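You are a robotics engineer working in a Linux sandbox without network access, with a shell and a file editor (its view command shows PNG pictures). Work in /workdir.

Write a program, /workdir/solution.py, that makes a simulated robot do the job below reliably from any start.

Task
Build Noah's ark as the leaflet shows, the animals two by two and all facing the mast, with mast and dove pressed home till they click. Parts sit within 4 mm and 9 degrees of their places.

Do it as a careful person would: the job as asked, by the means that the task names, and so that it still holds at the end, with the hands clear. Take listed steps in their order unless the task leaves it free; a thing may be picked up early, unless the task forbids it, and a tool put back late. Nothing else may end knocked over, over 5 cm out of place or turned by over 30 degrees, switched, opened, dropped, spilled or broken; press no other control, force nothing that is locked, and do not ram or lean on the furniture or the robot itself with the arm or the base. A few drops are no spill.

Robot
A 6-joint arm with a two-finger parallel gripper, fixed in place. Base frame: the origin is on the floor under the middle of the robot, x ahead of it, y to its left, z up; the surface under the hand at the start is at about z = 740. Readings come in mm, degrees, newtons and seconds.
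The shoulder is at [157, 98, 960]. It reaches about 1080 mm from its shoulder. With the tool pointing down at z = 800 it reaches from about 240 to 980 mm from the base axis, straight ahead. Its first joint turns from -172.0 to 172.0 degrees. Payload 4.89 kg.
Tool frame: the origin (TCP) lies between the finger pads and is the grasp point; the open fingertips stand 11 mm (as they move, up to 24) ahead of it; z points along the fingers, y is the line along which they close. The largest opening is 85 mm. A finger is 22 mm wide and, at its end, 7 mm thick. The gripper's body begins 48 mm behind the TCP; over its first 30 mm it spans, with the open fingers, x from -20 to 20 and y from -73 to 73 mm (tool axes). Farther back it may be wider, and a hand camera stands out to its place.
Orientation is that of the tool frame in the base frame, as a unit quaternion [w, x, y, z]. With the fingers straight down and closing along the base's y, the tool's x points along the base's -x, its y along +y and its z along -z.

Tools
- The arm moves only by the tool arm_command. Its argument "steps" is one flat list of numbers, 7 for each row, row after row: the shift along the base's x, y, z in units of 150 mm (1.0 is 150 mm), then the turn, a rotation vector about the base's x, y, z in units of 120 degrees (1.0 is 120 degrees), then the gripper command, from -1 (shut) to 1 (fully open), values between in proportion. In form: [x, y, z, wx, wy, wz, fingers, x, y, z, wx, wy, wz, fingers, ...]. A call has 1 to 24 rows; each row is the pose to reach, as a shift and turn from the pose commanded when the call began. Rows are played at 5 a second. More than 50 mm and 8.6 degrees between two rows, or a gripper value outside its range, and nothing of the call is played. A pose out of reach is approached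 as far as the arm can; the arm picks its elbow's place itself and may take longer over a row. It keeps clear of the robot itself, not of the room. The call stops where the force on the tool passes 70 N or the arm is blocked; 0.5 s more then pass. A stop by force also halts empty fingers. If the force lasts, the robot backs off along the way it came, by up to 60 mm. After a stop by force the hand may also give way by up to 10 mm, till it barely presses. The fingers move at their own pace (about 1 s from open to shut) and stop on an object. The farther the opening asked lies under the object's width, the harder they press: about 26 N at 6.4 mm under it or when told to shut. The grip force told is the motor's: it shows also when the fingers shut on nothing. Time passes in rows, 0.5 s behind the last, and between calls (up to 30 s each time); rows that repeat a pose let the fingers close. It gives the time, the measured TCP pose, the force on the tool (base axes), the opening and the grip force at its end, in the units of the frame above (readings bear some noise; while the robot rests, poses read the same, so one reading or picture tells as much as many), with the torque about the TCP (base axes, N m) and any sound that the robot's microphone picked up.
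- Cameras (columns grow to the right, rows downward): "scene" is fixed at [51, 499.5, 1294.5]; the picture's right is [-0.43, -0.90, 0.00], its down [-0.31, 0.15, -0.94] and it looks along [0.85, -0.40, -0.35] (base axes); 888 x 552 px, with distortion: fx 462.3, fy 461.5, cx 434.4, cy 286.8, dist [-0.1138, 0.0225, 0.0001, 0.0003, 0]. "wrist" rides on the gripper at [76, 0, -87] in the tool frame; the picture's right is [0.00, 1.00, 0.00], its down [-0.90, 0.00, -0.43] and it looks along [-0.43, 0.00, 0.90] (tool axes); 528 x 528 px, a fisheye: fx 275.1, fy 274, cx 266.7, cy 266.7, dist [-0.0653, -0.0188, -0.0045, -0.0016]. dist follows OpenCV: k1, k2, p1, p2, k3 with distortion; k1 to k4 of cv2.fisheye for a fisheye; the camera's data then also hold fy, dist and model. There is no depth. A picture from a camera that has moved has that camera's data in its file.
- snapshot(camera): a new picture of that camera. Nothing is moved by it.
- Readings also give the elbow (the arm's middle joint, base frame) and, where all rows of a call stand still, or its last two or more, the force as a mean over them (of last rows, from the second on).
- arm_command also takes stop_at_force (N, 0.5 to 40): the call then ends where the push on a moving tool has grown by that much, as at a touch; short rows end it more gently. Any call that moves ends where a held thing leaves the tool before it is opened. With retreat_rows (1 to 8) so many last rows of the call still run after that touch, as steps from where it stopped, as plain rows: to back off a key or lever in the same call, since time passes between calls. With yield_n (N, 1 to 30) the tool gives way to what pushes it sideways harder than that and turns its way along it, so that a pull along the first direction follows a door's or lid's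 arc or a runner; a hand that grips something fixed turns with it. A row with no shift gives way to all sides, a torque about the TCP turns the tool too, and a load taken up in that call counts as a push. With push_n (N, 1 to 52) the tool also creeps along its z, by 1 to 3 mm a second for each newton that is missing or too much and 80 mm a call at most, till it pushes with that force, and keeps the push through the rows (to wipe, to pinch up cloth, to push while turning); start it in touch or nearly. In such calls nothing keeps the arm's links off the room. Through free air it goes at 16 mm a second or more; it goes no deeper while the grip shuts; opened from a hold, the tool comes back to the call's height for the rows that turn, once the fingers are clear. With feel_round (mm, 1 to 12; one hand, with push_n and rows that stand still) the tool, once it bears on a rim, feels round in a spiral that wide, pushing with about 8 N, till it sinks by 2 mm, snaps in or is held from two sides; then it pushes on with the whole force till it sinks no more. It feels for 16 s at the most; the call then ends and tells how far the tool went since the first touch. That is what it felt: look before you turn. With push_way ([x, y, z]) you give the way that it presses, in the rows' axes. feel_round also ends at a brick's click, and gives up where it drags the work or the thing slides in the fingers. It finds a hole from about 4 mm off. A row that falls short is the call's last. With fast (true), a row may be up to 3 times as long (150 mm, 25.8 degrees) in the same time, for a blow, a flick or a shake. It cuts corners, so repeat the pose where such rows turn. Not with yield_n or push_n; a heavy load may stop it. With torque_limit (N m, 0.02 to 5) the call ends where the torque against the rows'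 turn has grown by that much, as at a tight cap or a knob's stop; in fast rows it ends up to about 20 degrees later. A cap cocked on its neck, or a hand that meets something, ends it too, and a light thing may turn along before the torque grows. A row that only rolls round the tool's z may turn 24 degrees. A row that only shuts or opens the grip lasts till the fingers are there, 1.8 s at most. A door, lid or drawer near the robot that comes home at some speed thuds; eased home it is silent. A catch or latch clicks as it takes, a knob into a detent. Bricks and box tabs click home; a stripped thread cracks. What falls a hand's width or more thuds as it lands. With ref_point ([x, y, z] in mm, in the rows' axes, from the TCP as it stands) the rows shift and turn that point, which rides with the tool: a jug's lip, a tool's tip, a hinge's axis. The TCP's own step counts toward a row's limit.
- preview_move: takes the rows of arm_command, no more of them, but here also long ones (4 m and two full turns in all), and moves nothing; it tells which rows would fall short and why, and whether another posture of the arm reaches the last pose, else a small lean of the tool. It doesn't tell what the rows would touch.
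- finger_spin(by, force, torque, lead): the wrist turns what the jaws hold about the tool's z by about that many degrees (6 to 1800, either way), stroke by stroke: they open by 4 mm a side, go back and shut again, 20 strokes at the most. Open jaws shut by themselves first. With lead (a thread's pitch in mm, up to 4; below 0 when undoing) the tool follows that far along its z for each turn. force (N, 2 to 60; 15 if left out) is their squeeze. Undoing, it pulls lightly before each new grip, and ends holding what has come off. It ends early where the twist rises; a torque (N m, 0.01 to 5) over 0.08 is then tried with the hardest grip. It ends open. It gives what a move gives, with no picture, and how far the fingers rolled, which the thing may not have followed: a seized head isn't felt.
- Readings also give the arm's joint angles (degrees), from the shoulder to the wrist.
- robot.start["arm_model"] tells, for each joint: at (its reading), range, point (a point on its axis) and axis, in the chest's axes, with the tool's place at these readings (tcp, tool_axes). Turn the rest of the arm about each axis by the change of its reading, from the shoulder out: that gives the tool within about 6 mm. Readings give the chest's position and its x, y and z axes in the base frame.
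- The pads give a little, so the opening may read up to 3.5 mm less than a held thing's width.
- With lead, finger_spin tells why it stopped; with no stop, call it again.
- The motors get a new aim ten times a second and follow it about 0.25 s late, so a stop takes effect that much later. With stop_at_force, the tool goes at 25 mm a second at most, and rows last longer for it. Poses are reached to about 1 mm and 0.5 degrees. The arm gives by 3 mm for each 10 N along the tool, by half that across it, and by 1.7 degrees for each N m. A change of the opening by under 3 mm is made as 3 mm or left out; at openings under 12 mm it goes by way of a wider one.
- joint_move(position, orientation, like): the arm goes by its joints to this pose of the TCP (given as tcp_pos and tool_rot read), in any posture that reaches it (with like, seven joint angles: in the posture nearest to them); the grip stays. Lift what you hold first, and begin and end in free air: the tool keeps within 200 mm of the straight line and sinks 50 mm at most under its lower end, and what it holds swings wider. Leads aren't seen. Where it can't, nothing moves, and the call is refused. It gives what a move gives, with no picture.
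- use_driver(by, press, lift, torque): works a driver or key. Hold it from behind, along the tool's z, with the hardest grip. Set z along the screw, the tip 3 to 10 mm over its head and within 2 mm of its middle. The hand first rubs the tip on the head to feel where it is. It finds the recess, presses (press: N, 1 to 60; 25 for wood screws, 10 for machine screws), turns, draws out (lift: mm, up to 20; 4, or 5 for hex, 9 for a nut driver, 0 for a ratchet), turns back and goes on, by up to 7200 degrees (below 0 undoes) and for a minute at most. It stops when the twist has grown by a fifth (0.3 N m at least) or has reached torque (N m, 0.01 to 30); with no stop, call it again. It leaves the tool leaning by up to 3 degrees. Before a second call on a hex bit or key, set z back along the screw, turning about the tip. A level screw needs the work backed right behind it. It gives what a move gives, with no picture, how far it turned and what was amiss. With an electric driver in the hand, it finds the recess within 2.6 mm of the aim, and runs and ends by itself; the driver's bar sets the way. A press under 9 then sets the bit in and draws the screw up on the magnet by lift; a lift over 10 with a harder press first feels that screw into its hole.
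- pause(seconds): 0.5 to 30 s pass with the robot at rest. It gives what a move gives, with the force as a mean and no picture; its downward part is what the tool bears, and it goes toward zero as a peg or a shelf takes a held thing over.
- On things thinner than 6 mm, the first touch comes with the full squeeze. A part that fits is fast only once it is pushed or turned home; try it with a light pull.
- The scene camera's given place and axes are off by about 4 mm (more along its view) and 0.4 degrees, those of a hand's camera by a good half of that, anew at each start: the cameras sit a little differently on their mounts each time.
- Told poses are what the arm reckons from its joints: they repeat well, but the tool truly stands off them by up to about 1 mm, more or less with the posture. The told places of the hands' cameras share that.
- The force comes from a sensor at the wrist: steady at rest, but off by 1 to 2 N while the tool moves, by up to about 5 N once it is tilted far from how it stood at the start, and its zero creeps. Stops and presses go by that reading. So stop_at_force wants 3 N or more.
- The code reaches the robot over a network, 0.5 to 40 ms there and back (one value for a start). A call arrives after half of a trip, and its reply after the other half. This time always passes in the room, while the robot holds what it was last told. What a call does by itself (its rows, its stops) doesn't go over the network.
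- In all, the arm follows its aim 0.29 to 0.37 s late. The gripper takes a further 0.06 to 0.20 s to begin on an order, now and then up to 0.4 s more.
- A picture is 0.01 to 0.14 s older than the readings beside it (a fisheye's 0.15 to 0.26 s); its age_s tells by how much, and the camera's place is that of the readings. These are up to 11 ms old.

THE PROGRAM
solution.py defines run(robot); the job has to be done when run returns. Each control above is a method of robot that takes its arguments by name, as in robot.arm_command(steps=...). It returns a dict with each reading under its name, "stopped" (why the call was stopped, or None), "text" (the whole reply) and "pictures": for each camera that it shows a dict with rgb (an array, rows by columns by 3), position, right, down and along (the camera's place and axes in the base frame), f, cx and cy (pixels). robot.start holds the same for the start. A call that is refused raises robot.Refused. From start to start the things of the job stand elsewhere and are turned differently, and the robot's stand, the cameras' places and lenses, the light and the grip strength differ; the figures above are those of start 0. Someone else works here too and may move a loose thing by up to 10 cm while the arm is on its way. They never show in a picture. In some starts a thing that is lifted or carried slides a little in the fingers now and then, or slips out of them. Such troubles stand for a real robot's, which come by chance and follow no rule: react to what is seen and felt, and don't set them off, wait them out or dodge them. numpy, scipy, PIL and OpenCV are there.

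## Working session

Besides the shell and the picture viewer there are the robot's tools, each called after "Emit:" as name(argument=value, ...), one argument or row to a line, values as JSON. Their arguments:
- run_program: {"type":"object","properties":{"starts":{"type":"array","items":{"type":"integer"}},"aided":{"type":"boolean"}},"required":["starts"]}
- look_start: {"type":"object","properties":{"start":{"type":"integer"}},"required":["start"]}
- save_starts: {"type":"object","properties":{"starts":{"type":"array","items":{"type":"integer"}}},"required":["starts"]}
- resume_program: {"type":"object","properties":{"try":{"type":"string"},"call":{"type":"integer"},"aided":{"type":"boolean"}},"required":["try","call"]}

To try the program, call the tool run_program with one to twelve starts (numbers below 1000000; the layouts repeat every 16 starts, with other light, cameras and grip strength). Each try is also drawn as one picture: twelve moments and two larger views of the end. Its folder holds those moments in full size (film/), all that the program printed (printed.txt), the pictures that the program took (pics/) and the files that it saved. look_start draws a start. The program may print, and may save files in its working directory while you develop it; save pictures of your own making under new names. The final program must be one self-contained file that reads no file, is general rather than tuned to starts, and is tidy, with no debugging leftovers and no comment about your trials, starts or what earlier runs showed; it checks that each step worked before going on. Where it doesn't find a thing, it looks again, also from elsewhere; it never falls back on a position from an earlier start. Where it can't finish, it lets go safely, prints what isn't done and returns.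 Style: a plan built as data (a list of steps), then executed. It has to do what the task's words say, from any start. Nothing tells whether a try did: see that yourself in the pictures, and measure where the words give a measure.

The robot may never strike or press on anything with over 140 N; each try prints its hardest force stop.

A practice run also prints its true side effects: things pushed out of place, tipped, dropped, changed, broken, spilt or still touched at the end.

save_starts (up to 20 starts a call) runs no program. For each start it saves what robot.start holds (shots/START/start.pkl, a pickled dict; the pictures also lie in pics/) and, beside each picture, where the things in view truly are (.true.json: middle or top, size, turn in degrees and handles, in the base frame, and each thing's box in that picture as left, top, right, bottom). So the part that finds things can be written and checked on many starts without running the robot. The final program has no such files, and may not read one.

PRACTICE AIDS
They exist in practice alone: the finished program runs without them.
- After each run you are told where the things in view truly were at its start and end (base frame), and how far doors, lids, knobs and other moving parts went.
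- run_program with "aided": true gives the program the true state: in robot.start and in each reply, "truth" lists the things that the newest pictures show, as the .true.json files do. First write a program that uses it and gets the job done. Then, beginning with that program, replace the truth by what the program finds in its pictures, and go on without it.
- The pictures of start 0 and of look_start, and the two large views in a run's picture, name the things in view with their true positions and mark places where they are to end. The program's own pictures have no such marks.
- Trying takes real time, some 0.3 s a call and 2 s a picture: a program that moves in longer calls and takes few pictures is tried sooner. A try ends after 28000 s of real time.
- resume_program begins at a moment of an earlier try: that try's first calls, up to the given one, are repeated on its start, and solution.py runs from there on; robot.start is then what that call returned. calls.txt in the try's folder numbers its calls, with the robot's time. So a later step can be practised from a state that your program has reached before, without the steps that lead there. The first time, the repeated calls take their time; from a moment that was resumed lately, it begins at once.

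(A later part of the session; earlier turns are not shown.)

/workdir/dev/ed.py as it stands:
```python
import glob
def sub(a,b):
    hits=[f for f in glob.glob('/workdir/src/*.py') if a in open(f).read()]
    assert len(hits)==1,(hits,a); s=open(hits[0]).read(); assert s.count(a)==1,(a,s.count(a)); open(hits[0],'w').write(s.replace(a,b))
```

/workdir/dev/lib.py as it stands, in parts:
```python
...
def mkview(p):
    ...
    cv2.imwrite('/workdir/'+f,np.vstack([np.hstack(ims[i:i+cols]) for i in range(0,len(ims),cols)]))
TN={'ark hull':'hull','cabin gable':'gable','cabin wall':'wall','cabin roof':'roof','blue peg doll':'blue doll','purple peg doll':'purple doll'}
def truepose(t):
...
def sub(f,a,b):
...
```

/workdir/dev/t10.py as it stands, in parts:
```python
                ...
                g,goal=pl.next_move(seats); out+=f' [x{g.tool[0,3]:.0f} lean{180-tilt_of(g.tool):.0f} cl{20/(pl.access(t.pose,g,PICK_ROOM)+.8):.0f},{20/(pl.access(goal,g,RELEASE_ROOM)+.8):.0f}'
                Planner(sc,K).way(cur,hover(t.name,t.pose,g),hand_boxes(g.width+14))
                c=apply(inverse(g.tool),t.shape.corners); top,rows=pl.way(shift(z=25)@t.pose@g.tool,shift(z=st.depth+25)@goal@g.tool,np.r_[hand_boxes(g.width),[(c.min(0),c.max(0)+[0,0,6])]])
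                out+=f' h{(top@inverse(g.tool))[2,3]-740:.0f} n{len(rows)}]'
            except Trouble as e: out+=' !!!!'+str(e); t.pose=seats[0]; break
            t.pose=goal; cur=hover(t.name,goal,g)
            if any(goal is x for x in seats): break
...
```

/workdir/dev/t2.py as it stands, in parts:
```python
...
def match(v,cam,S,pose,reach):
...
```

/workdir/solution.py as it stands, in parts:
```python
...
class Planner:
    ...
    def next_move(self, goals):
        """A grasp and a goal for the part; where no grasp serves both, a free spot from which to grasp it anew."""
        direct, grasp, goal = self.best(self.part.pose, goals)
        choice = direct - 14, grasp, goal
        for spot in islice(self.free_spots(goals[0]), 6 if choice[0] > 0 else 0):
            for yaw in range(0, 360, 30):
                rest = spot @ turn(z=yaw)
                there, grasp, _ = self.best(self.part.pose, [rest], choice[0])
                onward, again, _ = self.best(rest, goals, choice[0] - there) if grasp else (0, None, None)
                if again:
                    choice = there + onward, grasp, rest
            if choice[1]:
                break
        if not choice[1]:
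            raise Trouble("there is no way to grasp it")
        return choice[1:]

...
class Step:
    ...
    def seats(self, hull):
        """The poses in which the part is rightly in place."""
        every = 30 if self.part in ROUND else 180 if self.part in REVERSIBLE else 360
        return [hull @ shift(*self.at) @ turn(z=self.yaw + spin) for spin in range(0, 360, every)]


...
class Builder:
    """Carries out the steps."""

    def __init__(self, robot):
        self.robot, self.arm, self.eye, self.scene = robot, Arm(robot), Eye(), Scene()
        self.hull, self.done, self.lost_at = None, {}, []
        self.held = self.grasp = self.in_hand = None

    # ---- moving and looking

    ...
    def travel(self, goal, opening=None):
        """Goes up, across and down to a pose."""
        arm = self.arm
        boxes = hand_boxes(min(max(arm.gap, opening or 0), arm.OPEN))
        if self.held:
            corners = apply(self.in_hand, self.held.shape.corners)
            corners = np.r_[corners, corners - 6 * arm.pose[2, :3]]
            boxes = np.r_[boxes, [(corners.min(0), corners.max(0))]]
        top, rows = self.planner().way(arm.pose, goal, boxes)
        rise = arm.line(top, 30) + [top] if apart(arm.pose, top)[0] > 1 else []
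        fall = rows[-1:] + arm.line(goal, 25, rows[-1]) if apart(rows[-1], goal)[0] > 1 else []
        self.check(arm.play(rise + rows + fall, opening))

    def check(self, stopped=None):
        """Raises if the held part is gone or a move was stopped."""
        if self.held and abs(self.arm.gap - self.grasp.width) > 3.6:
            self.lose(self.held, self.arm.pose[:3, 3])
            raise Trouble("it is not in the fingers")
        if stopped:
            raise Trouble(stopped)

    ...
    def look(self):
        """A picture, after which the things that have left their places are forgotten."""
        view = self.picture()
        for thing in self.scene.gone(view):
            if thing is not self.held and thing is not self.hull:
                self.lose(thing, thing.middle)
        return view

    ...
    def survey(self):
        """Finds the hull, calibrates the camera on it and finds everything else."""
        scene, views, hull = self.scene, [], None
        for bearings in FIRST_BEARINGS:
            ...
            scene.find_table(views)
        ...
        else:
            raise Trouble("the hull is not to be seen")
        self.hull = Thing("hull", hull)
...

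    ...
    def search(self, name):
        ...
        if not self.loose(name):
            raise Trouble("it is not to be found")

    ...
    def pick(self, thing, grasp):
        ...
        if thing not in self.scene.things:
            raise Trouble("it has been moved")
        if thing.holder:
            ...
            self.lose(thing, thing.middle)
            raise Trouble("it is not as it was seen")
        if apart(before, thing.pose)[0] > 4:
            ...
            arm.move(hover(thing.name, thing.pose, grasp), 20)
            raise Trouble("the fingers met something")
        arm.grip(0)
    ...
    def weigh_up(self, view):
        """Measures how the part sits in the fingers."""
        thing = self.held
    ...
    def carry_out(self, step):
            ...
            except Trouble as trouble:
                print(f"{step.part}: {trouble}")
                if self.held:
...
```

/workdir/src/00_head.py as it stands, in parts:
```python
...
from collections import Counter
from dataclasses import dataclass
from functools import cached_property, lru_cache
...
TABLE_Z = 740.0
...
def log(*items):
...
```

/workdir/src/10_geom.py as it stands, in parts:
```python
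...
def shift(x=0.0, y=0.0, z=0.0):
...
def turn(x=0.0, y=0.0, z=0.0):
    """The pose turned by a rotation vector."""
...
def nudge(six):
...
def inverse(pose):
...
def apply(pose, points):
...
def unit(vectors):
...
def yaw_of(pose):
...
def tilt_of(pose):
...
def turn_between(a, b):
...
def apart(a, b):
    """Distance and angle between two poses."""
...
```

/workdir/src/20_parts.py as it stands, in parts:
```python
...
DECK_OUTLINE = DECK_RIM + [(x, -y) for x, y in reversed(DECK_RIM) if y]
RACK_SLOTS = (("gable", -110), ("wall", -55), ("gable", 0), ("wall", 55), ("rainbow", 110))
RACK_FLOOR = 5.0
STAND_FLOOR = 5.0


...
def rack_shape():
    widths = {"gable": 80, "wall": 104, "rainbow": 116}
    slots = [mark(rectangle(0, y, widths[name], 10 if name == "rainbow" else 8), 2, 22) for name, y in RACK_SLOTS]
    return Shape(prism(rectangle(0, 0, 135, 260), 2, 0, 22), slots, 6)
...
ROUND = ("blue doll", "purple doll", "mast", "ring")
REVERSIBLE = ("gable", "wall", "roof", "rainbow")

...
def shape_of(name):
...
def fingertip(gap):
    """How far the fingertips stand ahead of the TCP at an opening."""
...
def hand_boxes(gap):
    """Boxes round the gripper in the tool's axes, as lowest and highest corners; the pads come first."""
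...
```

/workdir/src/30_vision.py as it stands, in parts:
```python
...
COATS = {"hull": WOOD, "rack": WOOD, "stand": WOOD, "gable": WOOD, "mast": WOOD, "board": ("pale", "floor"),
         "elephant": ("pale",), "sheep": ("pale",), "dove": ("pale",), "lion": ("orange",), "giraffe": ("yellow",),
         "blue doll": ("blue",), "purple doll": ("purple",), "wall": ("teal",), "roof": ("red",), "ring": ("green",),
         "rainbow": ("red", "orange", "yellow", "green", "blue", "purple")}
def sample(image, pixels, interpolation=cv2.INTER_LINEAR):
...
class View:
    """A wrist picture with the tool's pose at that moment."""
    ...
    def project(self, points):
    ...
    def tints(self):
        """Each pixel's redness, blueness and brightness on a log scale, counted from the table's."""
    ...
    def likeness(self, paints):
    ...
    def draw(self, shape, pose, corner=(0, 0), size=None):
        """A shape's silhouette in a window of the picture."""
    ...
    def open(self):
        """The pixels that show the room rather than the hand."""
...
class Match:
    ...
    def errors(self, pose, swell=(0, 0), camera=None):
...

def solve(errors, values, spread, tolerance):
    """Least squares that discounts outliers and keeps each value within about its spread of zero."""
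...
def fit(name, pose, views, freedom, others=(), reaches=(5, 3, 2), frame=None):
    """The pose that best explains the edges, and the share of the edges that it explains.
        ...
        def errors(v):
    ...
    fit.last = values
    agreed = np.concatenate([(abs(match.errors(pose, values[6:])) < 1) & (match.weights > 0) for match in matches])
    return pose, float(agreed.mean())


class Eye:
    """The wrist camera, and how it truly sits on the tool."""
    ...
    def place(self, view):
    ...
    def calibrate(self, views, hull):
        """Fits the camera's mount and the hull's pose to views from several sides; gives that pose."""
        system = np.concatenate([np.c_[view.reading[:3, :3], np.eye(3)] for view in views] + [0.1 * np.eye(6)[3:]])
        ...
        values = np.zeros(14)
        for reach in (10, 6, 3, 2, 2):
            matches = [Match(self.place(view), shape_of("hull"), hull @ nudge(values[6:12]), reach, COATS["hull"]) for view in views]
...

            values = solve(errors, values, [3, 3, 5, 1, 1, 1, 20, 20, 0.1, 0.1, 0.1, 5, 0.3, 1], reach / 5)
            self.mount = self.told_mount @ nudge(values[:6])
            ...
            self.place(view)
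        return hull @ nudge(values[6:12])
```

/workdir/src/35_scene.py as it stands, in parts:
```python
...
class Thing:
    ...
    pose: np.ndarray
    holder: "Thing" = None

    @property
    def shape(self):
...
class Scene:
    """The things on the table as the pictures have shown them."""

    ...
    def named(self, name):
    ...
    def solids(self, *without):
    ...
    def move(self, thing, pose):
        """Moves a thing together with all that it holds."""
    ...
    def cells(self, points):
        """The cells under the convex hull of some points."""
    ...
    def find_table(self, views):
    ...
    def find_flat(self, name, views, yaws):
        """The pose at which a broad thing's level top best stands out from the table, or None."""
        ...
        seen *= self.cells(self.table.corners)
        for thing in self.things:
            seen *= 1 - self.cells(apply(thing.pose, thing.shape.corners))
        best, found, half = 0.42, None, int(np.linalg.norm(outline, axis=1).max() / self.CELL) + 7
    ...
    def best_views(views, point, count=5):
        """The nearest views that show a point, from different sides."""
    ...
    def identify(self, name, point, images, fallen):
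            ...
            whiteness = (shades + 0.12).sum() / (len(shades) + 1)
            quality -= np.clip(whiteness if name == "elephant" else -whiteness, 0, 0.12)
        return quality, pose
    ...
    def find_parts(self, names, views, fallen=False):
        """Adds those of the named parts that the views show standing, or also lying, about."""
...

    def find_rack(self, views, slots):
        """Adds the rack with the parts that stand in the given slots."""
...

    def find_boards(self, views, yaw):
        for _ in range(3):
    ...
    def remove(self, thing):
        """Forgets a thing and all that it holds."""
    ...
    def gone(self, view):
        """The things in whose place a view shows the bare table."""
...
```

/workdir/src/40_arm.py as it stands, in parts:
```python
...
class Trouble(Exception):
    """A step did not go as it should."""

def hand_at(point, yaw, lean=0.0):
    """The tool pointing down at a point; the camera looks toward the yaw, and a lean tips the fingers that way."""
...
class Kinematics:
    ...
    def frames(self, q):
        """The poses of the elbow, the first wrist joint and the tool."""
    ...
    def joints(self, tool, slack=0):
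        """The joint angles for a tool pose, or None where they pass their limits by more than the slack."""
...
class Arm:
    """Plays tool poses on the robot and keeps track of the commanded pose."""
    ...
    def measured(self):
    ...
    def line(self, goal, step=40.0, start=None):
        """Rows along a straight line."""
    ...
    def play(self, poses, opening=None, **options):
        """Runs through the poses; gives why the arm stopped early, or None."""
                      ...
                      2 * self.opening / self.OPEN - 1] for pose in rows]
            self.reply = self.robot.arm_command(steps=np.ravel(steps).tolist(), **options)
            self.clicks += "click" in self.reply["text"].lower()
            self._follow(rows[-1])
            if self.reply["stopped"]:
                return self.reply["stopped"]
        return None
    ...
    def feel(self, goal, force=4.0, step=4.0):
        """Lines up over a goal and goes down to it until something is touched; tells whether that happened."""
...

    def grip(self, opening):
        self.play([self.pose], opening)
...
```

View /workdir/v/a.jpg

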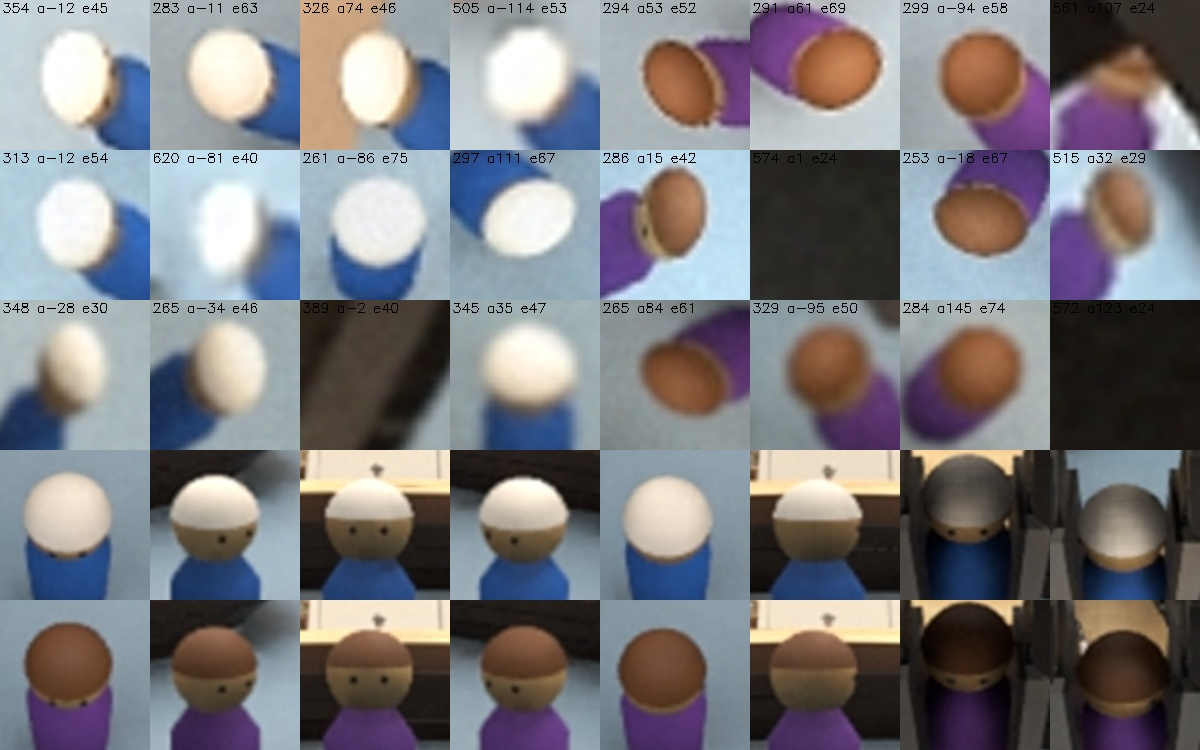

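```bash
cd /workdir && cat > src/50_plan.py <<'E'
# ---------------------------------------------------------------- grasps and ways

# For each part: its width in the fingers, how far down it the fingertips may go, and the places along it to grip.
GRIPS = {"lion": (14, 14, (0, -11, 11)), "elephant": (14, 16, (0, -11, 11)), "sheep": (14, 14, (0, -11, 11)),
         "giraffe": (14, 33, (2,)), "dove": (12, 18, (0,)), "gable": (6, 36, (0,)), "wall": (6, 20, (0, -32, 32)),
         "roof": (10, 36.5, (0, -20, 20, -40, 40)), "rainbow": (8, 100, (0,)), "blue doll": (20.5, 16, (0,)),
         "purple doll": (20.5, 16, (0,)), "mast": (12, 57, (0,)), "ring": (31, 3.5, (0,))}
LEANS = (0, 12, -12, 25, -25, 38, -38, 50, -50)
PICK_ROOM, RELEASE_ROOM = 12.0, 8.0


@dataclass(eq=False)
class Grasp:
    """Tool poses in a part's axes: once it is held, and before the shutting fingers have squared it up."""
    tool: np.ndarray
    approach: np.ndarray
    width: float
    opening: float
    cost: float
    exact: bool = True


def clearance(tool, boxes, points):
    """The least distance, up to 25, from points to boxes that ride with the tool."""
    local = np.float32(apply(inverse(tool), points))
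    local = local[((local > boxes[:, 0].min(0) - 25) & (local < boxes[:, 1].max(0) + 25)).all(1)][:, None]
    outside = np.maximum(np.float32(boxes[:, 0]) - local, local - np.float32(boxes[:, 1])).clip(0)
    return float(np.sqrt((outside ** 2).sum(2).min(initial=25 ** 2)))


def lowest(tool, boxes):
    return tool[2, 3] + np.minimum(boxes[:, 0] * tool[2, :3], boxes[:, 1] * tool[2, :3]).sum(1).min()


@lru_cache(None)
def grasps_of(name):
    """The ways to hold an upright part; the best first."""
    width, floor, places = GRIPS[name]
    back, grasps = shift(z=10 - fingertip(width)), []
    for x, yaw, lean in product(places, range(0, 360, 15 if name in ROUND else 180), LEANS):
        pinch = x, 0, floor + 10 * np.cos(np.radians(lean)) + 11 * np.sin(np.radians(abs(lean)))
        tool, cost = hand_at(pinch, yaw, lean) @ back, abs(x - places[0]) / 8 + abs(lean) / 8
        if clearance(tool, hand_boxes(width)[-3:], shape_of(name).skin) > 1:
            grasps.append(Grasp(tool, tool, width, width + PICK_ROOM, cost))
            for skew in (-25, 25) if name not in ROUND and abs(lean) > 30 else ():
                grasps.append(Grasp(tool, hand_at(pinch, yaw + skew, lean) @ back, width, width + 42, cost + 10, False))
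    return sorted(grasps, key=lambda grasp: grasp.cost)


def hover(name, pose, tool):
    """The pose straight above a tool pose at which the fingertips are clear of a part."""
    top = apply(pose, shape_of(name).corners)[:, 2].max()
    return shift(z=max(top + 12 - lowest(tool, hand_boxes(12)[:2]), 40)) @ tool


class Planner:
    """Finds grasps for a part, and ways, that keep clear of everything else in the scene."""

    def __init__(self, scene, links, part=None, without=None):
        self.scene, self.links, self.part = scene, links, part
        skins = [apply(thing.pose, thing.shape.skin) for thing in scene.things if thing not in (part, without)]
        self.points = np.concatenate(skins + [np.zeros((1, 3))])

    def access(self, pose, relative, opening):
        """The cost of coming straight down to a tool pose given in the part's axes; infinite where it can't be."""
        tool, boxes = pose @ relative, hand_boxes(opening)
        above = hover(self.part.name, pose, tool)
        if any(self.links.joints(end) is None for end in (tool, shift(z=25) @ above)):
            return np.inf
        if lowest(tool, boxes) < self.scene.level + 1 or lowest(tool, boxes[4:]) < self.scene.level + 6:
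            return np.inf
        points = self.points[self.points[:, 2] > lowest(tool, boxes) - 1.5]
        points = points[np.linalg.norm(points[:, :2] - apply(tool, (0, 0, -90))[:2], axis=1) < 220]
        least = 25
        for z in np.linspace(0, above[2, 3] - tool[2, 3], 4):
            least = min(least, clearance(shift(z=z) @ tool, boxes, points))
            if least < 1.5:
                return np.inf
        return max(20 / least - 2, 0)

    def best(self, start, goals, exact, limit=np.inf):
        """The cheapest way to take the part from a pose to one of the goals: cost, grasp and goal."""
        choice = limit, None, None
        for grasp in grasps_of(self.part.name):
            if grasp.cost + 0.5 >= choice[0]:
                break
            if not grasp.exact and (exact or self.part.holder):
                continue
            first = grasp.cost + self.access(start, grasp.approach, grasp.opening)
            for goal in goals:
                if first + 0.5 < choice[0]:
                    cost = first + self.access(goal, grasp.tool, grasp.width + RELEASE_ROOM)
                    choice = (cost, grasp, goal) if cost < choice[0] else choice
        return choice

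    def free_spots(self, *near):
        """Places on the table with room for the part, those handy to some poses first; each in many turns."""
        scene, size = self.scene, np.linalg.norm(self.part.shape.corners[:, :2], axis=1).max()
        free = cv2.erode(scene.cells(scene.table.corners), np.ones((9, 9)))
        for thing in scene.things:
            free &= 1 - scene.cells(apply(thing.pose, thing.shape.corners))
        room = cv2.distanceTransform(free, cv2.DIST_L2, 5) * scene.CELL - size
        way = sum(np.linalg.norm(scene.GRID - pose[:2, 3], axis=2) for pose in near)
        reach = np.linalg.norm(scene.GRID - self.links.root[:2], axis=2)
        cost = np.where(room > 8, way - 8 * room.clip(0, 40) + 2 * (abs(reach - 620) - 120).clip(0), np.inf)
        for _ in range(6):
            if cost.min() < np.inf:
                spot = scene.GRID[np.unravel_index(cost.argmin(), cost.shape)]
                yield [shift(*spot, scene.level) @ turn(z=yaw) for yaw in range(0, 360, 30)]
                cost[np.linalg.norm(scene.GRID - spot, axis=2) < 70] = np.inf

    def next_move(self, goals):
        """A grasp and a goal for the part; where no grasp serves both, a free spot from which to grasp it anew."""
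        direct, grasp, goal = self.best(self.part.pose, goals, True)
        choice = direct - 16, grasp, goal
        for rests in self.free_spots(self.part.pose, *goals[:1]) if choice[0] > 0 and self.graspable() else ():
            for rest in rests:
                there, grasp, _ = self.best(self.part.pose, [rest], False, choice[0])
                onward = self.best(rest, goals, True, choice[0] - there) if grasp and goals else (0, grasp)
                if onward[1]:
                    choice = there + onward[0], grasp, rest
            if choice[1]:
                break
        return choice[1:]

    def graspable(self):
        return any(self.access(self.part.pose, grasp.approach, grasp.opening) < np.inf
                   for grasp in grasps_of(self.part.name))

    def across(self, start, goal, straight=True, step=45.0):
        """Rows that turn the joints evenly; with straight, the TCP keeps to a line. None if out of reach."""
        ends = [self.links.joints(pose, slack=4) for pose in (start, goal)]
        if ends[0] is None or ends[1] is None:
            return None
        count = int(max(apart(start, goal)[0] / step, apart(start, goal)[1] / 8)) + 1
        while True:
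            rows = [start] + [self.links.frames(q)[2] for q in np.linspace(*ends, count + 1)[1:-1]] + [goal]
            if straight:
                rows = [shift(*(point - row[:3, 3])) @ row
                        for row, point in zip(rows, np.linspace(start[:3, 3], goal[:3, 3], count + 1))]
            if (np.array([apart(*pair) for pair in zip(rows, rows[1:])]) < (46, 8.1)).all():
                return rows[1:] if all(self.links.joints(row, slack=4) is not None for row in rows) else None
            count += 1 + count // 8

    def raised(self, pose, z):
        """A pose taken up to a height, with the fingers tipped outward if the arm needs that to reach."""
        top, (x, y) = shift(z=z - pose[2, 3]) @ pose, unit(pose[:2, 3] - self.links.root[:2])
        for lean in range(0, 30, 4):
            top[:3, :3] = (turn(y * lean, -x * lean) @ pose)[:3, :3]
            if self.links.joints(top, slack=2) is not None:
                break
        return top

    def clear(self, rows, boxes, margins):
        points = self.points[self.points[:, 2] > min(lowest(row, boxes) for row in rows) - 25]
        return all(min(clearance(row, boxes, points), lowest(row, boxes) - self.scene.level) > margin
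                   for row, margin in zip(rows, margins))

    def way(self, start, goal, boxes):
        """The lowest clear way from one pose to another: the rows up, across and down."""
        high = max(start[2, 3], goal[2, 3])
        for margin, z, straight in product((16, 5), np.arange(high, max(high, TABLE_Z + 380) + 1, 15), (True, False)):
            first, last = self.raised(start, z), self.raised(goal, z)
            legs = [self.across(start, first, step=30), self.across(first, last, straight), self.across(last, goal, step=25)]
            if any(leg is None for leg in legs):
                continue
            rows = [first] + legs[1]
            rows += [shift(*(a[:3, 3] - b[:3, 3]) / 2) @ b for a, b in zip(rows, rows[1:])]
            margins = [min(margin, *(1 + 0.4 * sum(apart(row, end)) for end in (start, goal, first, last)))
                       for row in rows]
            if self.clear(rows, boxes, margins):
                return legs
        raise Trouble("there is no clear way")


E
cat > src/60_build.py <<'E'
# ---------------------------------------------------------------- the job

@dataclass(frozen=True)
class Step:
    """A part, where its foot goes in the hull's axes, how deep it goes in, and the part that takes it."""
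    part: str
    at: tuple
    depth: float = 10.0
    yaw: float = 0.0
    clicks: bool = False
    on: str = "hull"

    def seats(self, hull):
        """The poses in which the part is rightly in place."""
        every = 30 if self.part in ("mast", "ring") else 180 if self.part in REVERSIBLE else 360
        return [hull @ shift(*self.at) @ turn(z=self.yaw + spin) for spin in range(0, 360, every)]


PLAN = [
    Step("gable", (36, 0, 36), yaw=90),
    Step("gable", (-36, 0, 36), yaw=90),
    Step("wall", (0, 26, 46), depth=42, on="gable"),
    Step("wall", (0, -26, 46), depth=42, on="gable"),
    Step("roof", (0, 0, 77), on="wall"),
    Step("giraffe", (88, 27, 36)),
    Step("giraffe", (88, -27, 36)),
    Step("elephant", (-88, 27, 36)),
    Step("elephant", (-88, -27, 36)),
    Step("lion", (141, 27, 36)),
    Step("lion", (141, -27, 36)),
    Step("sheep", (-141, 27, 36)),
    Step("sheep", (-141, -27, 36)),
    Step("purple doll", (-187, 21, 36)),
    Step("blue doll", (-187, -21, 36)),
    Step("mast", (187, 0, 36), clicks=True),
    Step("ring", (187, 0, 118), depth=44, on="mast"),
    Step("dove", (187, 0, 150), depth=12, clicks=True, on="ring"),
    Step("rainbow", (0, 60, 36)),
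]

# Tool poses for pictures: bearings from the robot for the first look, then x, y, z, yaw and lean about the hull.
FIRST_BEARINGS = ((-25, 20, 65), (40, 0, -45, -70))
CALIBRATION = ((-140, -20, 190, 0, 0), (-100, -20, 150, 90, 0), (0, -60, 170, 90, 25), (0, -20, 170, -160, 0),
               (100, -20, 150, 90, 0), (140, -20, 190, 180, 0))
SURVEY = ((300, 0, 230, 60, 0), (450, -190, 210, 90, 0), (230, -190, 210, 90, 0), (10, -190, 210, 90, 0),
          (-210, -190, 210, 90, 0), (-430, -190, 210, 90, 0), (-280, 0, 230, 90, 0))
INSPECTION = ((0, 30, 250, 90, 0), (-150, -60, 160, 70, 15), (0, -90, 170, 90, 25), (150, -70, 210, 105, 20))
PARKED = ((0, -170, 300, 90, 0),)
ATTEMPTS = 8


@dataclass
class Place:
    """A pose in a holder's axes, or on the table where there is no holder."""
    holder: Thing
    local: np.ndarray
    depth: float = 0.0
    clicks: bool = False

    @property
    def pose(self):
        return self.holder.pose @ self.local if self.holder else self.local


class Builder:
    """Carries out the steps."""

    def __init__(self, robot):
        self.robot, self.arm, self.eye, self.scene = robot, Arm(robot), Eye(), Scene()
        self.hull, self.done, self.lost_at = None, {}, []
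        self.held = self.grasp = self.in_hand = self.came_from = None

    # ---- moving and looking

    def planner(self, part=None, without=None):
        return Planner(self.scene, self.arm.links, part or self.held, without)

    def travel(self, goal, opening=None):
        """Goes up, across and down to a pose."""
        arm, boxes = self.arm, hand_boxes(min(self.arm.gap, Arm.OPEN))
        if self.held:
            corners = apply(self.in_hand, self.held.shape.corners)
            corners = np.r_[corners, corners - 6 * arm.pose[2, :3]]
            boxes = np.r_[boxes, [(corners.min(0), corners.max(0))]]
        elif opening:
            boxes = np.r_[boxes, hand_boxes(opening), hand_boxes((opening + arm.gap) / 2)]
        up, across, down = self.planner().way(arm.pose, goal, boxes)
        if opening and abs(opening - arm.gap) > 10 and apart(arm.pose, up[-1])[0] > 5:
            self.check(arm.play(up))
        else:
            across = up + up[-1:] + across
        self.check(arm.play(across + across[-1:] + down, opening))

    def check(self, stopped=None):
        """Raises if a move was stopped or the held part is gone."""
        if stopped:
            log("STOP", stopped, self.arm.gap, self.arm.reply.get("heard"))
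            self.arm.rest()
        if self.held and self.arm.gap < 2.5:
            self.lose(self.held, (self.arm.pose @ self.in_hand)[:3, 3])
            raise Trouble("it is not in the fingers")
        if stopped:
            raise Trouble(stopped)

    def lose(self, thing, where):
        log("LOST", thing.name, where)
        self.scene.remove(thing)
        self.lost_at.append(np.array(where))
        self.done = {step: part for step, part in self.done.items() if part in self.scene.things}
        if thing is self.held:
            self.held = None

    def picture(self):
        self.arm.rest()
        self.check()
        picture = self.robot.snapshot(camera="wrist")["pictures"]["wrist"]
        return self.eye.place(View(picture, self.arm.measured, min(self.arm.gap, Arm.OPEN)))

    def look(self):
        """A picture, after which the things that have left their places are forgotten."""
        view = self.picture()
        for thing in self.scene.gone(view):
            if thing not in (self.held, self.hull):
                self.lose(thing, thing.middle)
        return view

    def reach(self, pose):
        """Goes to a pose for a picture, or as near as the arm can; tells whether it got there."""
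        inward = unit(self.arm.links.root[:2] - pose[:2, 3])
        for back, up in ((0, 0), (0, 25), (30, 0), (-30, 25), (30, 60), (70, 0), (-70, 40), (120, 40), (200, 80)):
            goal = shift(*back * inward, up) @ pose
            if self.arm.links.joints(goal) is not None and self.planner().clear([goal], hand_boxes(Arm.OPEN), [12]):
                with suppress(Trouble):
                    self.travel(goal, None if self.held else Arm.OPEN)
                    return True
        return False

    def views_from(self, poses):
        return [self.picture() for pose in poses if self.reach(pose)]

    def stations(self, table):
        hull = self.hull.pose
        front = hull if hull[:2, 1] @ hull[:2, 3] > 0 else hull @ turn(z=180)
        return [front @ hand_at(row[:3], *row[3:]) for row in table]

    # ---- finding things

    def survey(self):
        """Finds the hull, calibrates the camera on it and finds everything else."""
        scene, views = self.scene, []
        for bearings in FIRST_BEARINGS:
            views += self.views_from([turn(z=bearing) @ hand_at((560, 0, TABLE_Z + 360), 0) for bearing in bearings])
            scene.find_table(views)
            hull = scene.find_flat("hull", views, range(0, 180, 3)) if scene.table else None
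            if hull is not None:
                break
        else:
            raise Trouble("the hull is not to be seen")
        self.hull = Thing("hull", hull)
        scene.things = [self.hull]
        close = self.views_from(self.stations(CALIBRATION))
        fits = [self.eye.calibrate(close, hull @ turn(z=spin)) for spin in (0, 180)]
        self.hull.pose = hull = self.eye.calibrate(close, max(fits, key=lambda pair: pair[1])[0])[0]
        log("hull", np.array([pair[1] for pair in fits]), hull[:3, 3], yaw_of(hull), self.eye.last)
        views = [self.eye.place(view) for view in views] + close + self.views_from(self.stations(SURVEY))
        scene.find_table(views)
        scene.find_boards(views, yaw_of(hull) + (hull[:2, 1] @ hull[:2, 3] < 0) * 180)
        self.find_missing(views, False)

    def missing(self):
        return list((Counter(step.part for step in PLAN) - Counter(thing.name for thing in self.scene.things)).elements())

    def find_missing(self, views, fallen):
        for holder in STOWED:
            self.scene.find_stowed(holder, self.missing(), views)
        self.scene.find_parts(self.missing(), views, fallen)

    def search(self, name):
        """Looks for lost things where they were last, and all over the table if the named part is still lacking."""
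        views = []
        while self.lost_at:
            x, y, _ = self.lost_at.pop()
            frame = shift(x, y, self.scene.level) @ turn(z=np.degrees(np.arctan2(y, x)))
            if self.missing():
                views += self.views_from([frame @ hand_at((40 - 60 * abs(side), 60 * side, 210), -50 * side) for side in (-1, 0, 1)])
                self.find_missing(views, True)
        if not self.loose(name):
            self.find_missing(views + self.views_from(self.stations(SURVEY + INSPECTION)), True)
        if not self.loose(name):
            raise Hopeless("it is not to be found")

    def loose(self, name):
        return [thing for thing in self.scene.named(name) if thing not in self.done.values()]

    def refit(self, thing, views, freedom, enough=0.5):
        """Corrects a thing's pose by close views; tells whether they show it there."""
        freedom = (*freedom[:5], 0 if thing.name in ROUND else freedom[5])
        pose, share = fit(thing.name, thing.pose, views, freedom, self.scene.solids(thing), (6, 3, 2), thing.pose)
        log("   refit", thing.name, (inverse(thing.pose) @ pose)[:3, 3], turn_between(np.eye(4), inverse(thing.pose) @ pose), share)
        if share > enough:
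            self.scene.move(thing, pose)
        return share > enough

    def find_hull_again(self):
        scene, hull = self.scene, self.hull
        views = self.views_from([shift(z=90) @ pose for pose in self.stations(SURVEY[2:5] + INSPECTION[:1])])
        pose = scene.find_flat("hull", views, yaw_of(hull.pose) + np.arange(-45, 46, 3))
        if pose is not None:
            scene.move(hull, fit("hull", pose, views, (9, 9, 0, 0, 0, 5), reaches=(10, 6, 3, 2))[0])

    def find_face(self, doll):
        """Looks round a doll until its eyes show, and turns its pose to them."""
        best, bearing = 0.0, np.degrees(np.arctan2(doll.pose[1, 3], doll.pose[0, 3]))
        for side in (0, 120, -120, -60, 60, 150, -150):
            for view in self.views_from([shift(*doll.pose[:3, 3]) @ turn(z=bearing + side) @ hand_at((-50, 0, 75), 0, 12)]):
                if not self.refit(doll, [view], (5, 5, 0.2, 0, 0, 0)):
                    self.lose(doll, doll.middle)
                    raise Trouble("it has been moved")
                contrast, yaw = eyes(view, doll.pose)
                log("   eyes", side, contrast, yaw_of(doll.pose) + yaw)
                if contrast > best:
                    best, doll.pose = contrast, doll.pose @ turn(z=yaw)
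            if best > 0.2:
                break
        doll.faced = True

    # ---- handling a part

    def pick(self, thing, grasp):
        arm, holder, before = self.arm, thing.holder, thing.pose
        self.travel(hover(thing.name, before, before @ grasp.approach), grasp.opening)
        view = self.look()
        if thing not in self.scene.things:
            raise Trouble("it has been moved")
        if holder and holder is not self.hull and not self.refit(holder, [view], (5, 5, 0, 0, 0, 3)):
            self.lose(holder, holder.middle)
            raise Trouble(f"the {holder.name} has been moved")
        if not self.refit(thing, [view], (2, 1, 0.2, 0.5, 0.3, 1) if holder else (5, 5, 0.2, 0.1, 0.1, 8)):
            self.lose(thing, thing.middle)
            raise Trouble("it is not as it was seen")
        if max(apart(before, thing.pose)) > 5:
            raise Trouble("it has been moved")
        tool, above = thing.pose @ grasp.approach, arm.pose
        if arm.feel(tool, 5, 5) and apart(arm.measured, tool)[0] > 2.5:
            arm.move(above, 20)
            raise Trouble("the fingers met something")
        arm.grip(0)
        log("   grip", arm.gap, arm.force, (inverse(arm.measured) @ tool)[:3, 3])
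        if abs(arm.gap - grasp.width) > 3.6:
            arm.grip(grasp.opening)
            arm.move(above, 20)
            self.lose(thing, thing.middle)
            raise Trouble("the fingers missed it")
        self.in_hand = shift(*(inverse(arm.measured) @ tool)[:3, 3] * (1, 0, 1)) @ inverse(grasp.tool)
        self.came_from = Place(holder, inverse(holder.pose) @ thing.pose, 18) if holder else None
        self.held, self.grasp, thing.holder = thing, grasp, None
        self.check(arm.move(shift(z=25) @ arm.pose, 8))

    def weigh_up(self, view):
        """Measures how the part sits in the fingers."""
        thing, frame = self.held, shift(*view.tool[:3, 3]) @ turn(z=yaw_of(view.tool))
        fits = [fit(thing.name, shift(z=-slide) @ view.tool @ self.in_hand, [view], (0.15, 0.3, 6, 0.2, 0.3, 0.3),
                    self.scene.solids(thing), (6, 4, 2), frame) for slide in (0, 6)]
        pose, share = max(fits, key=lambda pair: pair[1])
        if share < 0.7:
            freer = fit(thing.name, pose, [view], (4, 0.3, 6, 0.2, 10, 0.3), self.scene.solids(thing), (10, 6, 4, 2), frame)
            pose, share = freer if freer[1] > share + 0.12 else (pose, share)
        change = inverse(frame) @ pose @ inverse(view.tool @ self.in_hand) @ frame
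        log("   in hand", change[:3, 3], turn_between(np.eye(4), change), share)
        if share > 0.45:
            self.in_hand = inverse(view.tool) @ pose
        thing.pose = view.tool @ self.in_hand

    def tool_for(self, pose, above=0.0):
        return shift(z=above) @ pose @ inverse(self.in_hand)

    def height_over(self, pose):
        return (self.arm.measured @ self.in_hand)[2, 3] - pose[2, 3]

    def put(self, place):
        """Puts the held part in a place and lets go of it."""
        arm, thing = self.arm, self.held
        for _ in range(2):
            self.travel(self.tool_for(place.pose, place.depth + 25))
            view = self.look()
            self.weigh_up(view)
            if not place.holder or self.refit(place.holder, [view], (5, 5, 0, 0, 0, 2), 0.65):
                break
            self.find_hull_again()
        self.check(arm.move(self.tool_for(place.pose, place.depth + 9), 10))
        self.lower(place)
        pose = shift(z=max(self.height_over(place.pose), 0)) @ place.pose
        arm.grip(self.grasp.width + RELEASE_ROOM)
        self.held, thing.pose, thing.holder = None, pose, place.holder
        self.check(arm.move(hover(thing.name, pose, arm.pose), 15))

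    def lower(self, place):
        """Lowers the held part until it is home, feeling for the way in."""
        arm, seat, clicks = self.arm, place.pose, self.arm.clicks
        for x, y in ((0, 0), (0, 0), (1.5, 0), (-1.5, 0), (0, 1.5), (0, -1.5), (3, 0), (-3, 0)):
            aim = shift(*unit(arm.pose[:2, 0]) * x + arm.pose[:2, 1] * y) @ self.tool_for(seat, -4)
            touched = arm.feel(aim)
            log("   feel", x, y, touched, arm.force, (inverse(seat) @ arm.measured @ self.in_hand)[:3, 3])
            self.check()
            if not place.holder:
                return
            before = np.inf
            while 1.5 < self.height_over(seat) < before - 1:
                before = self.height_over(seat)
                arm.press(8, yield_n=1)
                log("   ease", arm.force, (inverse(seat) @ arm.measured @ self.in_hand)[:3, 3], turn_between(aim, arm.measured))
                self.check()
            if self.height_over(seat) > (place.depth - 3 if place.clicks else 2.5):
                self.weigh_up(self.picture())
            for force in (26, 36, 48) if place.clicks and self.height_over(seat) < place.depth - 3 else ():
                arm.press(force, yield_n=3)
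                log("   press", arm.force, (inverse(seat) @ arm.measured @ self.in_hand)[:3, 3], turn_between(aim, arm.measured), arm.clicks)
                self.check()
                if arm.clicks > clicks:
                    return
            if self.height_over(seat) < 3.5 and not place.clicks:
                return
            self.check(arm.move(shift(z=5) @ arm.pose))
            view = self.picture()
            self.weigh_up(view)
            self.refit(place.holder, [view], (5, 5, 0, 0, 0, 2), 0.65)
            seat = place.pose
        self.check(arm.move(self.tool_for(seat, place.depth + 10), 10))
        raise Trouble("it does not go home")

    def let_go(self):
        """Puts the held part back where it was stowed, or down on a free spot."""
        if self.came_from and self.came_from.holder.name in STOWED:
            with suppress(Trouble):
                return self.put(self.came_from)
        planner = self.planner()
        for rests in planner.free_spots(self.arm.pose) if self.held else ():
            for rest in sorted(rests, key=lambda rest: apart(self.tool_for(rest), self.arm.pose)[1]):
                if self.held and planner.access(rest, inverse(self.in_hand), self.grasp.opening) < np.inf:
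                    with suppress(Trouble):
                        return self.put(Place(None, rest))

    # ---- the steps

    def in_place(self, step, thing, views):
        """Whether some views show a part in the step's place."""
        seen = self.refit(thing, views, (1, 1, 3, 1, 1, 1.5), 0.45)
        distance, angle = min((apart(seat, thing.pose) for seat in step.seats(self.hull.pose)), key=lambda pair: pair[1])
        log("   placed", thing.name, (inverse(self.hull.pose) @ thing.pose)[:3, 3] - step.at, angle)
        if not seen:
            self.lose(thing, thing.middle)
        return seen and distance < 4 and (tilt_of(thing.pose) if thing.name in ROUND else angle) < 7

    def advance(self, step):
        """Makes one move toward a step: its part to its place, or that part or a neighbour to a free spot."""
        self.search(step.part)
        seats, parts = step.seats(self.hull.pose), self.loose(step.part)
        for thing in parts:
            if "doll" in thing.name and not thing.faced and tilt_of(thing.pose) < 10:
                self.find_face(thing)
            grasp, goal = self.planner(thing).next_move(seats)
            if grasp:
                break
        else:
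            thing, grasp, goal = self.make_room(parts[0])
        log(thing.name, "t", self.arm.reply["t"], "grasp", grasp.tool[:3, 3], grasp.cost, goal[:3, 3])
        self.pick(thing, grasp)
        if not any(goal is seat for seat in seats):
            return self.put(Place(None, goal))
        local = step.seats(np.eye(4))[[goal is seat for seat in seats].index(True)]
        self.put(Place(self.hull, local, step.depth, step.clicks))
        if not self.in_place(step, thing, [self.look()]):
            raise Trouble("it does not sit right")
        self.done[step] = thing

    def make_room(self, part):
        """A move that takes away a neighbour which keeps the hand from a part."""
        movable = [thing for thing in self.scene.things if thing.name in GRIPS and not thing.holder and thing is not part]
        near = [thing for thing in movable if np.linalg.norm(thing.middle - part.middle) < 130]
        for thing in sorted(near, key=lambda thing: (not self.planner(part, thing).graspable(), np.linalg.norm(thing.middle - part.middle))):
            grasp, goal = self.planner(thing).next_move([])
            if grasp:
                return thing, grasp, goal
        raise Hopeless("there is no way to grasp it")

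    def carry_out(self, step):
        for _ in range(ATTEMPTS):
            if step in self.done or any(other.part == step.on and other not in self.done for other in PLAN):
                return
            try:
                self.advance(step)
            except Trouble as trouble:
                print(f"{step.part}: {trouble}")
                if self.held:
                    self.let_go()
                if isinstance(trouble, Hopeless):
                    return

    def inspect(self):
        """Looks the ark over; steps whose parts are not in place count as undone again."""
        views = self.views_from(self.stations(INSPECTION))
        self.refit(self.hull, views, (5, 5, 0, 0, 0, 2))
        for step, thing in list(self.done.items()):
            if not self.in_place(step, thing, self.scene.best_views(views, thing.middle)):
                print(f"{step.part}: it is out of place")
                self.done.pop(step, None)


def run(robot):
    builder = Builder(robot)
    try:
        builder.survey()
        for _ in range(1):
            for step in PLAN:
                builder.carry_out(step)
            builder.inspect()
            if len(builder.done) == len(PLAN):
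                break
        builder.reach(*builder.stations(PARKED))
    except Trouble as trouble:
        print(f"Stopped: {trouble}")
    undone = [step.part for step in PLAN if step not in builder.done]
    print("Not in place: " + ", ".join(undone) if undone else "The ark is built.")
E
python - <<'E'
exec(open('/workdir/dev/ed.py').read())
sub('''REVERSIBLE = ("gable", "wall", "roof", "rainbow")''','''REVERSIBLE = ("gable", "wall", "roof")''')
sub('''RACK_SLOTS = (("gable", -110), ("wall", -55), ("gable", 0), ("wall", 55), ("rainbow", 110))
RACK_FLOOR = 5.0
STAND_FLOOR = 5.0
''','''STOWED = {"rack": (("gable", -110), ("wall", -55), ("gable", 0), ("wall", 55), ("rainbow", 110)),
          "stand": (("mast", 0),)}
STOWED_AT = 5.0
''')
sub("for name, y in RACK_SLOTS]",'for name, y in STOWED["rack"]]')
s=open('/workdir/src/35_scene.py').read()
i=s.index('    def find_rack('); j=s.index('    def find_boards(')
s=s[:i]+'''    def find_stowed(self, holder_name, names, views):
        """Adds the rack or the stand, unless it is known, and those of the named parts that stand in it."""
        if not self.named(holder_name):
            pose = self.find_flat(holder_name, views, range(0, 180, 4))
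            if pose is None:
                return
            pose, share = fit(holder_name, pose, self.best_views(views, pose[:3, 3]), self.SLIDING, reaches=(8, 4, 2))
            log("holder", holder_name, pose[:3, 3], share)
            if share < 0.4:
                return
            ends = [pose @ turn(z=spin) for spin in (0, 180)]
            self.things.append(Thing(holder_name, max(ends, key=lambda end: self._rainbow_at(end, views))))
        holder, names = self.named(holder_name)[0], list(names)
        for name, y in STOWED[holder_name]:
            part = Thing(name, holder.pose @ shift(0, y, STOWED_AT), holder)
            if name in names and all(np.linalg.norm(part.middle - other.middle) > 20 for other in self.named(name)):
                close = self.best_views(views, part.middle)
                part.pose, share = fit(name, part.pose, close, (2, 1, 0.3, 0.5, 0.3, 1), self.solids(), (3, 2), part.pose)
                log("  stowed", name, share)
                if share > 0.45:
                    names.remove(name)
                    self.things.append(part)

    @staticmethod
    def _rainbow_at(rack, views):
        pose = rack @ shift(0, dict(STOWED["rack"])["rainbow"], STOWED_AT)
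        return sum((view.draw(shape_of("rainbow"), pose) * view.likeness(COATS["rainbow"])).sum() for view in views)

'''+s[j:]
s=s.replace('''        for thing in self.things:
            seen *= 1 - self.cells(''','''        for thing in self.things if name != "hull" else ():
            seen *= 1 - self.cells(''')
s=s.replace('''    holder: "Thing" = None
''','''    holder: "Thing" = None
    faced: bool = False
''')
open('/workdir/src/35_scene.py','w').write(s)
sub('''class Eye:''','''def eyes(view, doll):
    """How clearly a view shows a doll's two eyes, and the turn about its axis at which they are."""
    angles, heights = np.meshgrid(np.radians(np.arange(0, 360, 3)), np.arange(41.5, 46, 0.5))
    outward = np.dstack([np.cos(angles), np.sin(angles), 0 * angles])
    points = apply(doll, 9 * outward + heights[..., None] * [0, 0, 1])
    light = sample(view.tints[..., 2], view.project(points), cv2.INTER_CUBIC)
    facing = (outward @ doll[:3, :3].T * unit(view.pose[:3, 3] - points)).sum(2) > 0.2
    dark = (np.minimum(np.roll(light, 5, 1), np.roll(light, -5, 1)) - light).clip(0) * facing
    pair = np.sqrt(np.roll(dark, 7, 1) * np.roll(dark, -7, 1)).max(0)
    return float(pair.max()), 3.0 * pair.argmax()


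class Eye:''')
sub('''to views from several sides; gives that pose."""''','''to views from several sides; gives what fit gives."""''')
sub("[3, 3, 5, 1, 1, 1, 20, 20, 0.1, 0.1, 0.1, 5, 0.3, 1]","[3, 3, 5, 1, 1, 1, 20, 20, 0, 0.1, 0.1, 5, 0.3, 1]")
sub("for reach in (10, 6, 3, 2, 2):","for reach in (14, 10, 6, 3, 2, 2):")
sub('''        return hull @ nudge(values[6:12])
''','''        hull = hull @ nudge(values[6:12])
        return hull, agreement(matches, hull, values[12:])
''')
sub('''    agreed = np.concatenate([(abs(match.errors(pose, values[6:])) < 1) & (match.weights > 0) for match in matches])
    return pose, float(agreed.mean())
''','''    return pose, agreement(matches, pose, values[6:])
''')
sub('''def solve(errors''','''def agreement(matches, pose, swell):
    """The share of the edges that lie where a pose puts them."""
    return float(np.concatenate([(abs(m.errors(pose, swell)) < 1) & (m.weights > 0) for m in matches]).mean())


def solve(errors''')
sub('''def hand_at(point''','''class Hopeless(Trouble):
    """Trying the step again would not help."""


def hand_at(point''')
sub('''            self.clicks += "click" in self.reply["text"].lower()
''','''            self.clicks += any(sound in str(self.reply.get("heard")) for sound in ("click", "snap"))
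            if self.reply.get("heard"): log("   heard", self.reply["heard"])
''')
sub('''            self.reply = self.robot.arm_command(steps=np.ravel(steps).tolist(), **options)
''','''            try:
                self.reply = self.robot.arm_command(steps=np.ravel(steps).tolist(), **options)
            except self.robot.Refused as refusal:
                raise Trouble(str(refusal)) from refusal
''')
sub('''    def grip(self, opening):''','''    def press(self, force, **options):
        """Pushes straight down with a force, and then eases off."""
        idle = self.force[2]
        self.play([self.pose] * 10, push_n=force, push_way=[0, 0, -1], **options)
        log("   pushed", self.force, self.measured[2, 3], self.reply["stopped"])
        for _ in range(3):
            load = self.reply["wrist_force"][2] - idle
            if load > 3:
                self.play([shift(z=0.3 * (load - 1)) @ self.pose])
                log("   eased", self.force, self.measured[2, 3])

    def grip(self, opening):''')
sub('from dataclasses import dataclass','from contextlib import suppress\nfrom dataclasses import dataclass')
E
sed -i 's/g,goal=pl.next_move(seats); out.*/g,goal=pl.next_move(seats)\n                if not g: raise Trouble("none")\n                out+=f" [c{g.cost:.0f},{pl.access(t.pose,g.approach,g.opening):.0f},{pl.access(goal,g.tool,g.width+8):.0f}"/; s/hover(t.name,t.pose,g)/hover(t.name,t.pose,t.pose@g.approach)/; s/hover(t.name,goal,g)/hover(t.name,goal,goal@g.tool)/; s/top,rows=pl.way(shift(z=25)@t.pose@g.tool/(*_,top),rows,_=pl.way(shift(z=25)@t.pose@g.approach/' dev/t10.py; timeout 500 python dev/t10.py 1,6,9,15 2>&1 | tail -30
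cat > dev/t14.py <<'E'
exec(open('dev/lib.py').read())
for n in ('blue','purple'):
    for i in range(6):
        p=pickle.load(open(f'runs/004_start0/{n}_{i}.pkl','rb')); v=mkview(p); q,s=fit(n+' doll',shift(575,10,741),[v],(5,5,1,0,0,0),reaches=(8,5,3,2)); print(n,i,round(s,2),np.round(eyes(v,q),2),end='; ')
E
timeout 100 python dev/t14.py
```

```text
start 1
gable [c0,0,0 h71 n12] 2s; gable [c0,0,0 h71 n12] 0s; wall [c0,0,0 h113 n11] 0s; wall [c10,5,0 h112 n7] [c0,0,0 h143 n7] 3s; roof [c15,0,0 h186 n28] [c0,0,0 h142 n13] 2s; giraffe [c0,0,0 h131 n29] 1s; giraffe [c0,0,3 h116 n19] 1s; elephant [c0,0,0 h71 n6] 0s; elephant [c0,0,0 h116 n5] 0s; lion [c0,0,0 h146 n8] 0s; lion [c0,0,0 h71 n9] 0s; sheep [c0,0,0 h101 n17] 0s; sheep [c0,0,0 h101 n11] 0s; purple doll [c0,0,0 h130 n12] 0s; blue doll [c2,0,1 h101 n9] 1s; mast [c2,0,0 h71 n12] 0s; ring [c2,0,0 h187 n8] 0s; dove [c0,0,0 h187 n6] 0s; rainbow [c0,0,0 h71 n9] 0s; 
start 6
gable [c0,0,0 h71 n12] 0s; gable [c0,0,0 h71 n12] 0s; wall [c0,0,0 h128 n11] 0s; wall [c10,5,0 h112 n24] [c0,0,0 h143 n21] 4s; roof [c5,0,0 h187 n30] 1s; giraffe [c0,0,0 h161 n28] 1s; giraffe [c0,0,3 h71 n28] 1s; elephant [c3,0,0 h146 n9] 0s; elephant [c0,0,0 h116 n5] 0s; lion [c0,0,0 h146 n16] 1s; lion [c0,0,0 h71 n5] 0s; sheep [c0,0,0 h161 n9] 0s; sheep [c0,0,0 h101 n16] 0s; purple doll [c0,0,0 h161 n12] 1s; blue doll [c2,0,1 h116 n12] 1s; mast [c0,0,0 h71 n11] 0s; ring [c0,0,0 h187 n8] 0s; dove [c0,0,0 h187 n18] 0s; rainbow [c2,0,0 h101 n9] 0s; 
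start 9
gable [c0,0,0 h71 n12] 0s; gable [c0,0,0 h71 n12] 0s; wall [c0,0,0 h143 n8] 0s; wall [c10,5,0 h112 n22] [c0,0,0 h128 n19] 3s; roof [c0,0,0 h142 n22] 0s; giraffe [c2,0,2 h131 n22] 1s; giraffe [c0,0,3 h116 n6] 0s; elephant [c0,0,0 h161 n5] 0s; elephant [c0,1,0 h71 n4] 0s; lion [c0,0,0 h161 n10] 0s; lion [c0,0,0 h71 n5] 0s; sheep [c0,0,0 h101 n5] 0s; sheep [c0,0,0 h101 n13] 0s; purple doll [c0,0,0 h116 n12] 0s; blue doll [c2,0,1 h116 n11] 1s; mast [c0,0,0 h71 n20] 0s; ring [c0,0,0 h187 n11] 0s; dove [c0,0,0 h187 n15] 0s; rainbow [c5,0,0 h131 n8] 0s; 
start 15
gable [c0,0,0 h71 n10] 0s; gable [c0,0,0 h71 n10] 0s; wall [c0,0,0 h128 n9] 0s; wall [c10,5,0 h127 n26] [c0,0,0 h128 n18] 4s; roof [c2,0,0 h157 n10] 0s; giraffe [c0,0,0 h116 n13] 0s; giraffe [c0,0,3 h71 n5] 0s; elephant [c1,2,0 h161 n25] 1s; elephant [c0,0,0 h131 n20] 1s; lion [c0,0,0 h71 n10] 0s; lion [c0,0,0 h146 n28] 1s; sheep [c0,0,0 h161 n11] 0s; sheep [c0,0,0 h71 n7] 0s; purple doll [c0,0,0 h161 n12] 0s; blue doll [c2,0,1 h146 n11] 1s; mast [c0,0,0 h71 n12] 0s; ring [c0,0,0 h187 n6] 0s; dove [c0,0,0 h187 n22] 0s; rainbow [c0,0,0 h71 n9] 0s; 
blue 0 0.95 [  0.38 180.  ]; blue 1 0.95 [  0.53 183.  ]; blue 2 0.87 [  0.65 180.  ]; blue 3 0.94 [  0.5 177. ]; blue 4 0.96 [  0.01 174.  ]; blue 5 0.89 [  0.01 147.  ]; purple 0 0.99 [  0.4 180. ]; purple 1 0.91 [  0.44 183.  ]; purple 2 0.92 [  0.71 180.  ]; purple 3 0.93 [  0.48 177.  ]; purple 4 0.96 [  0.03 168.  ]; purple 5 0.92 [0. 0.]; 
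```

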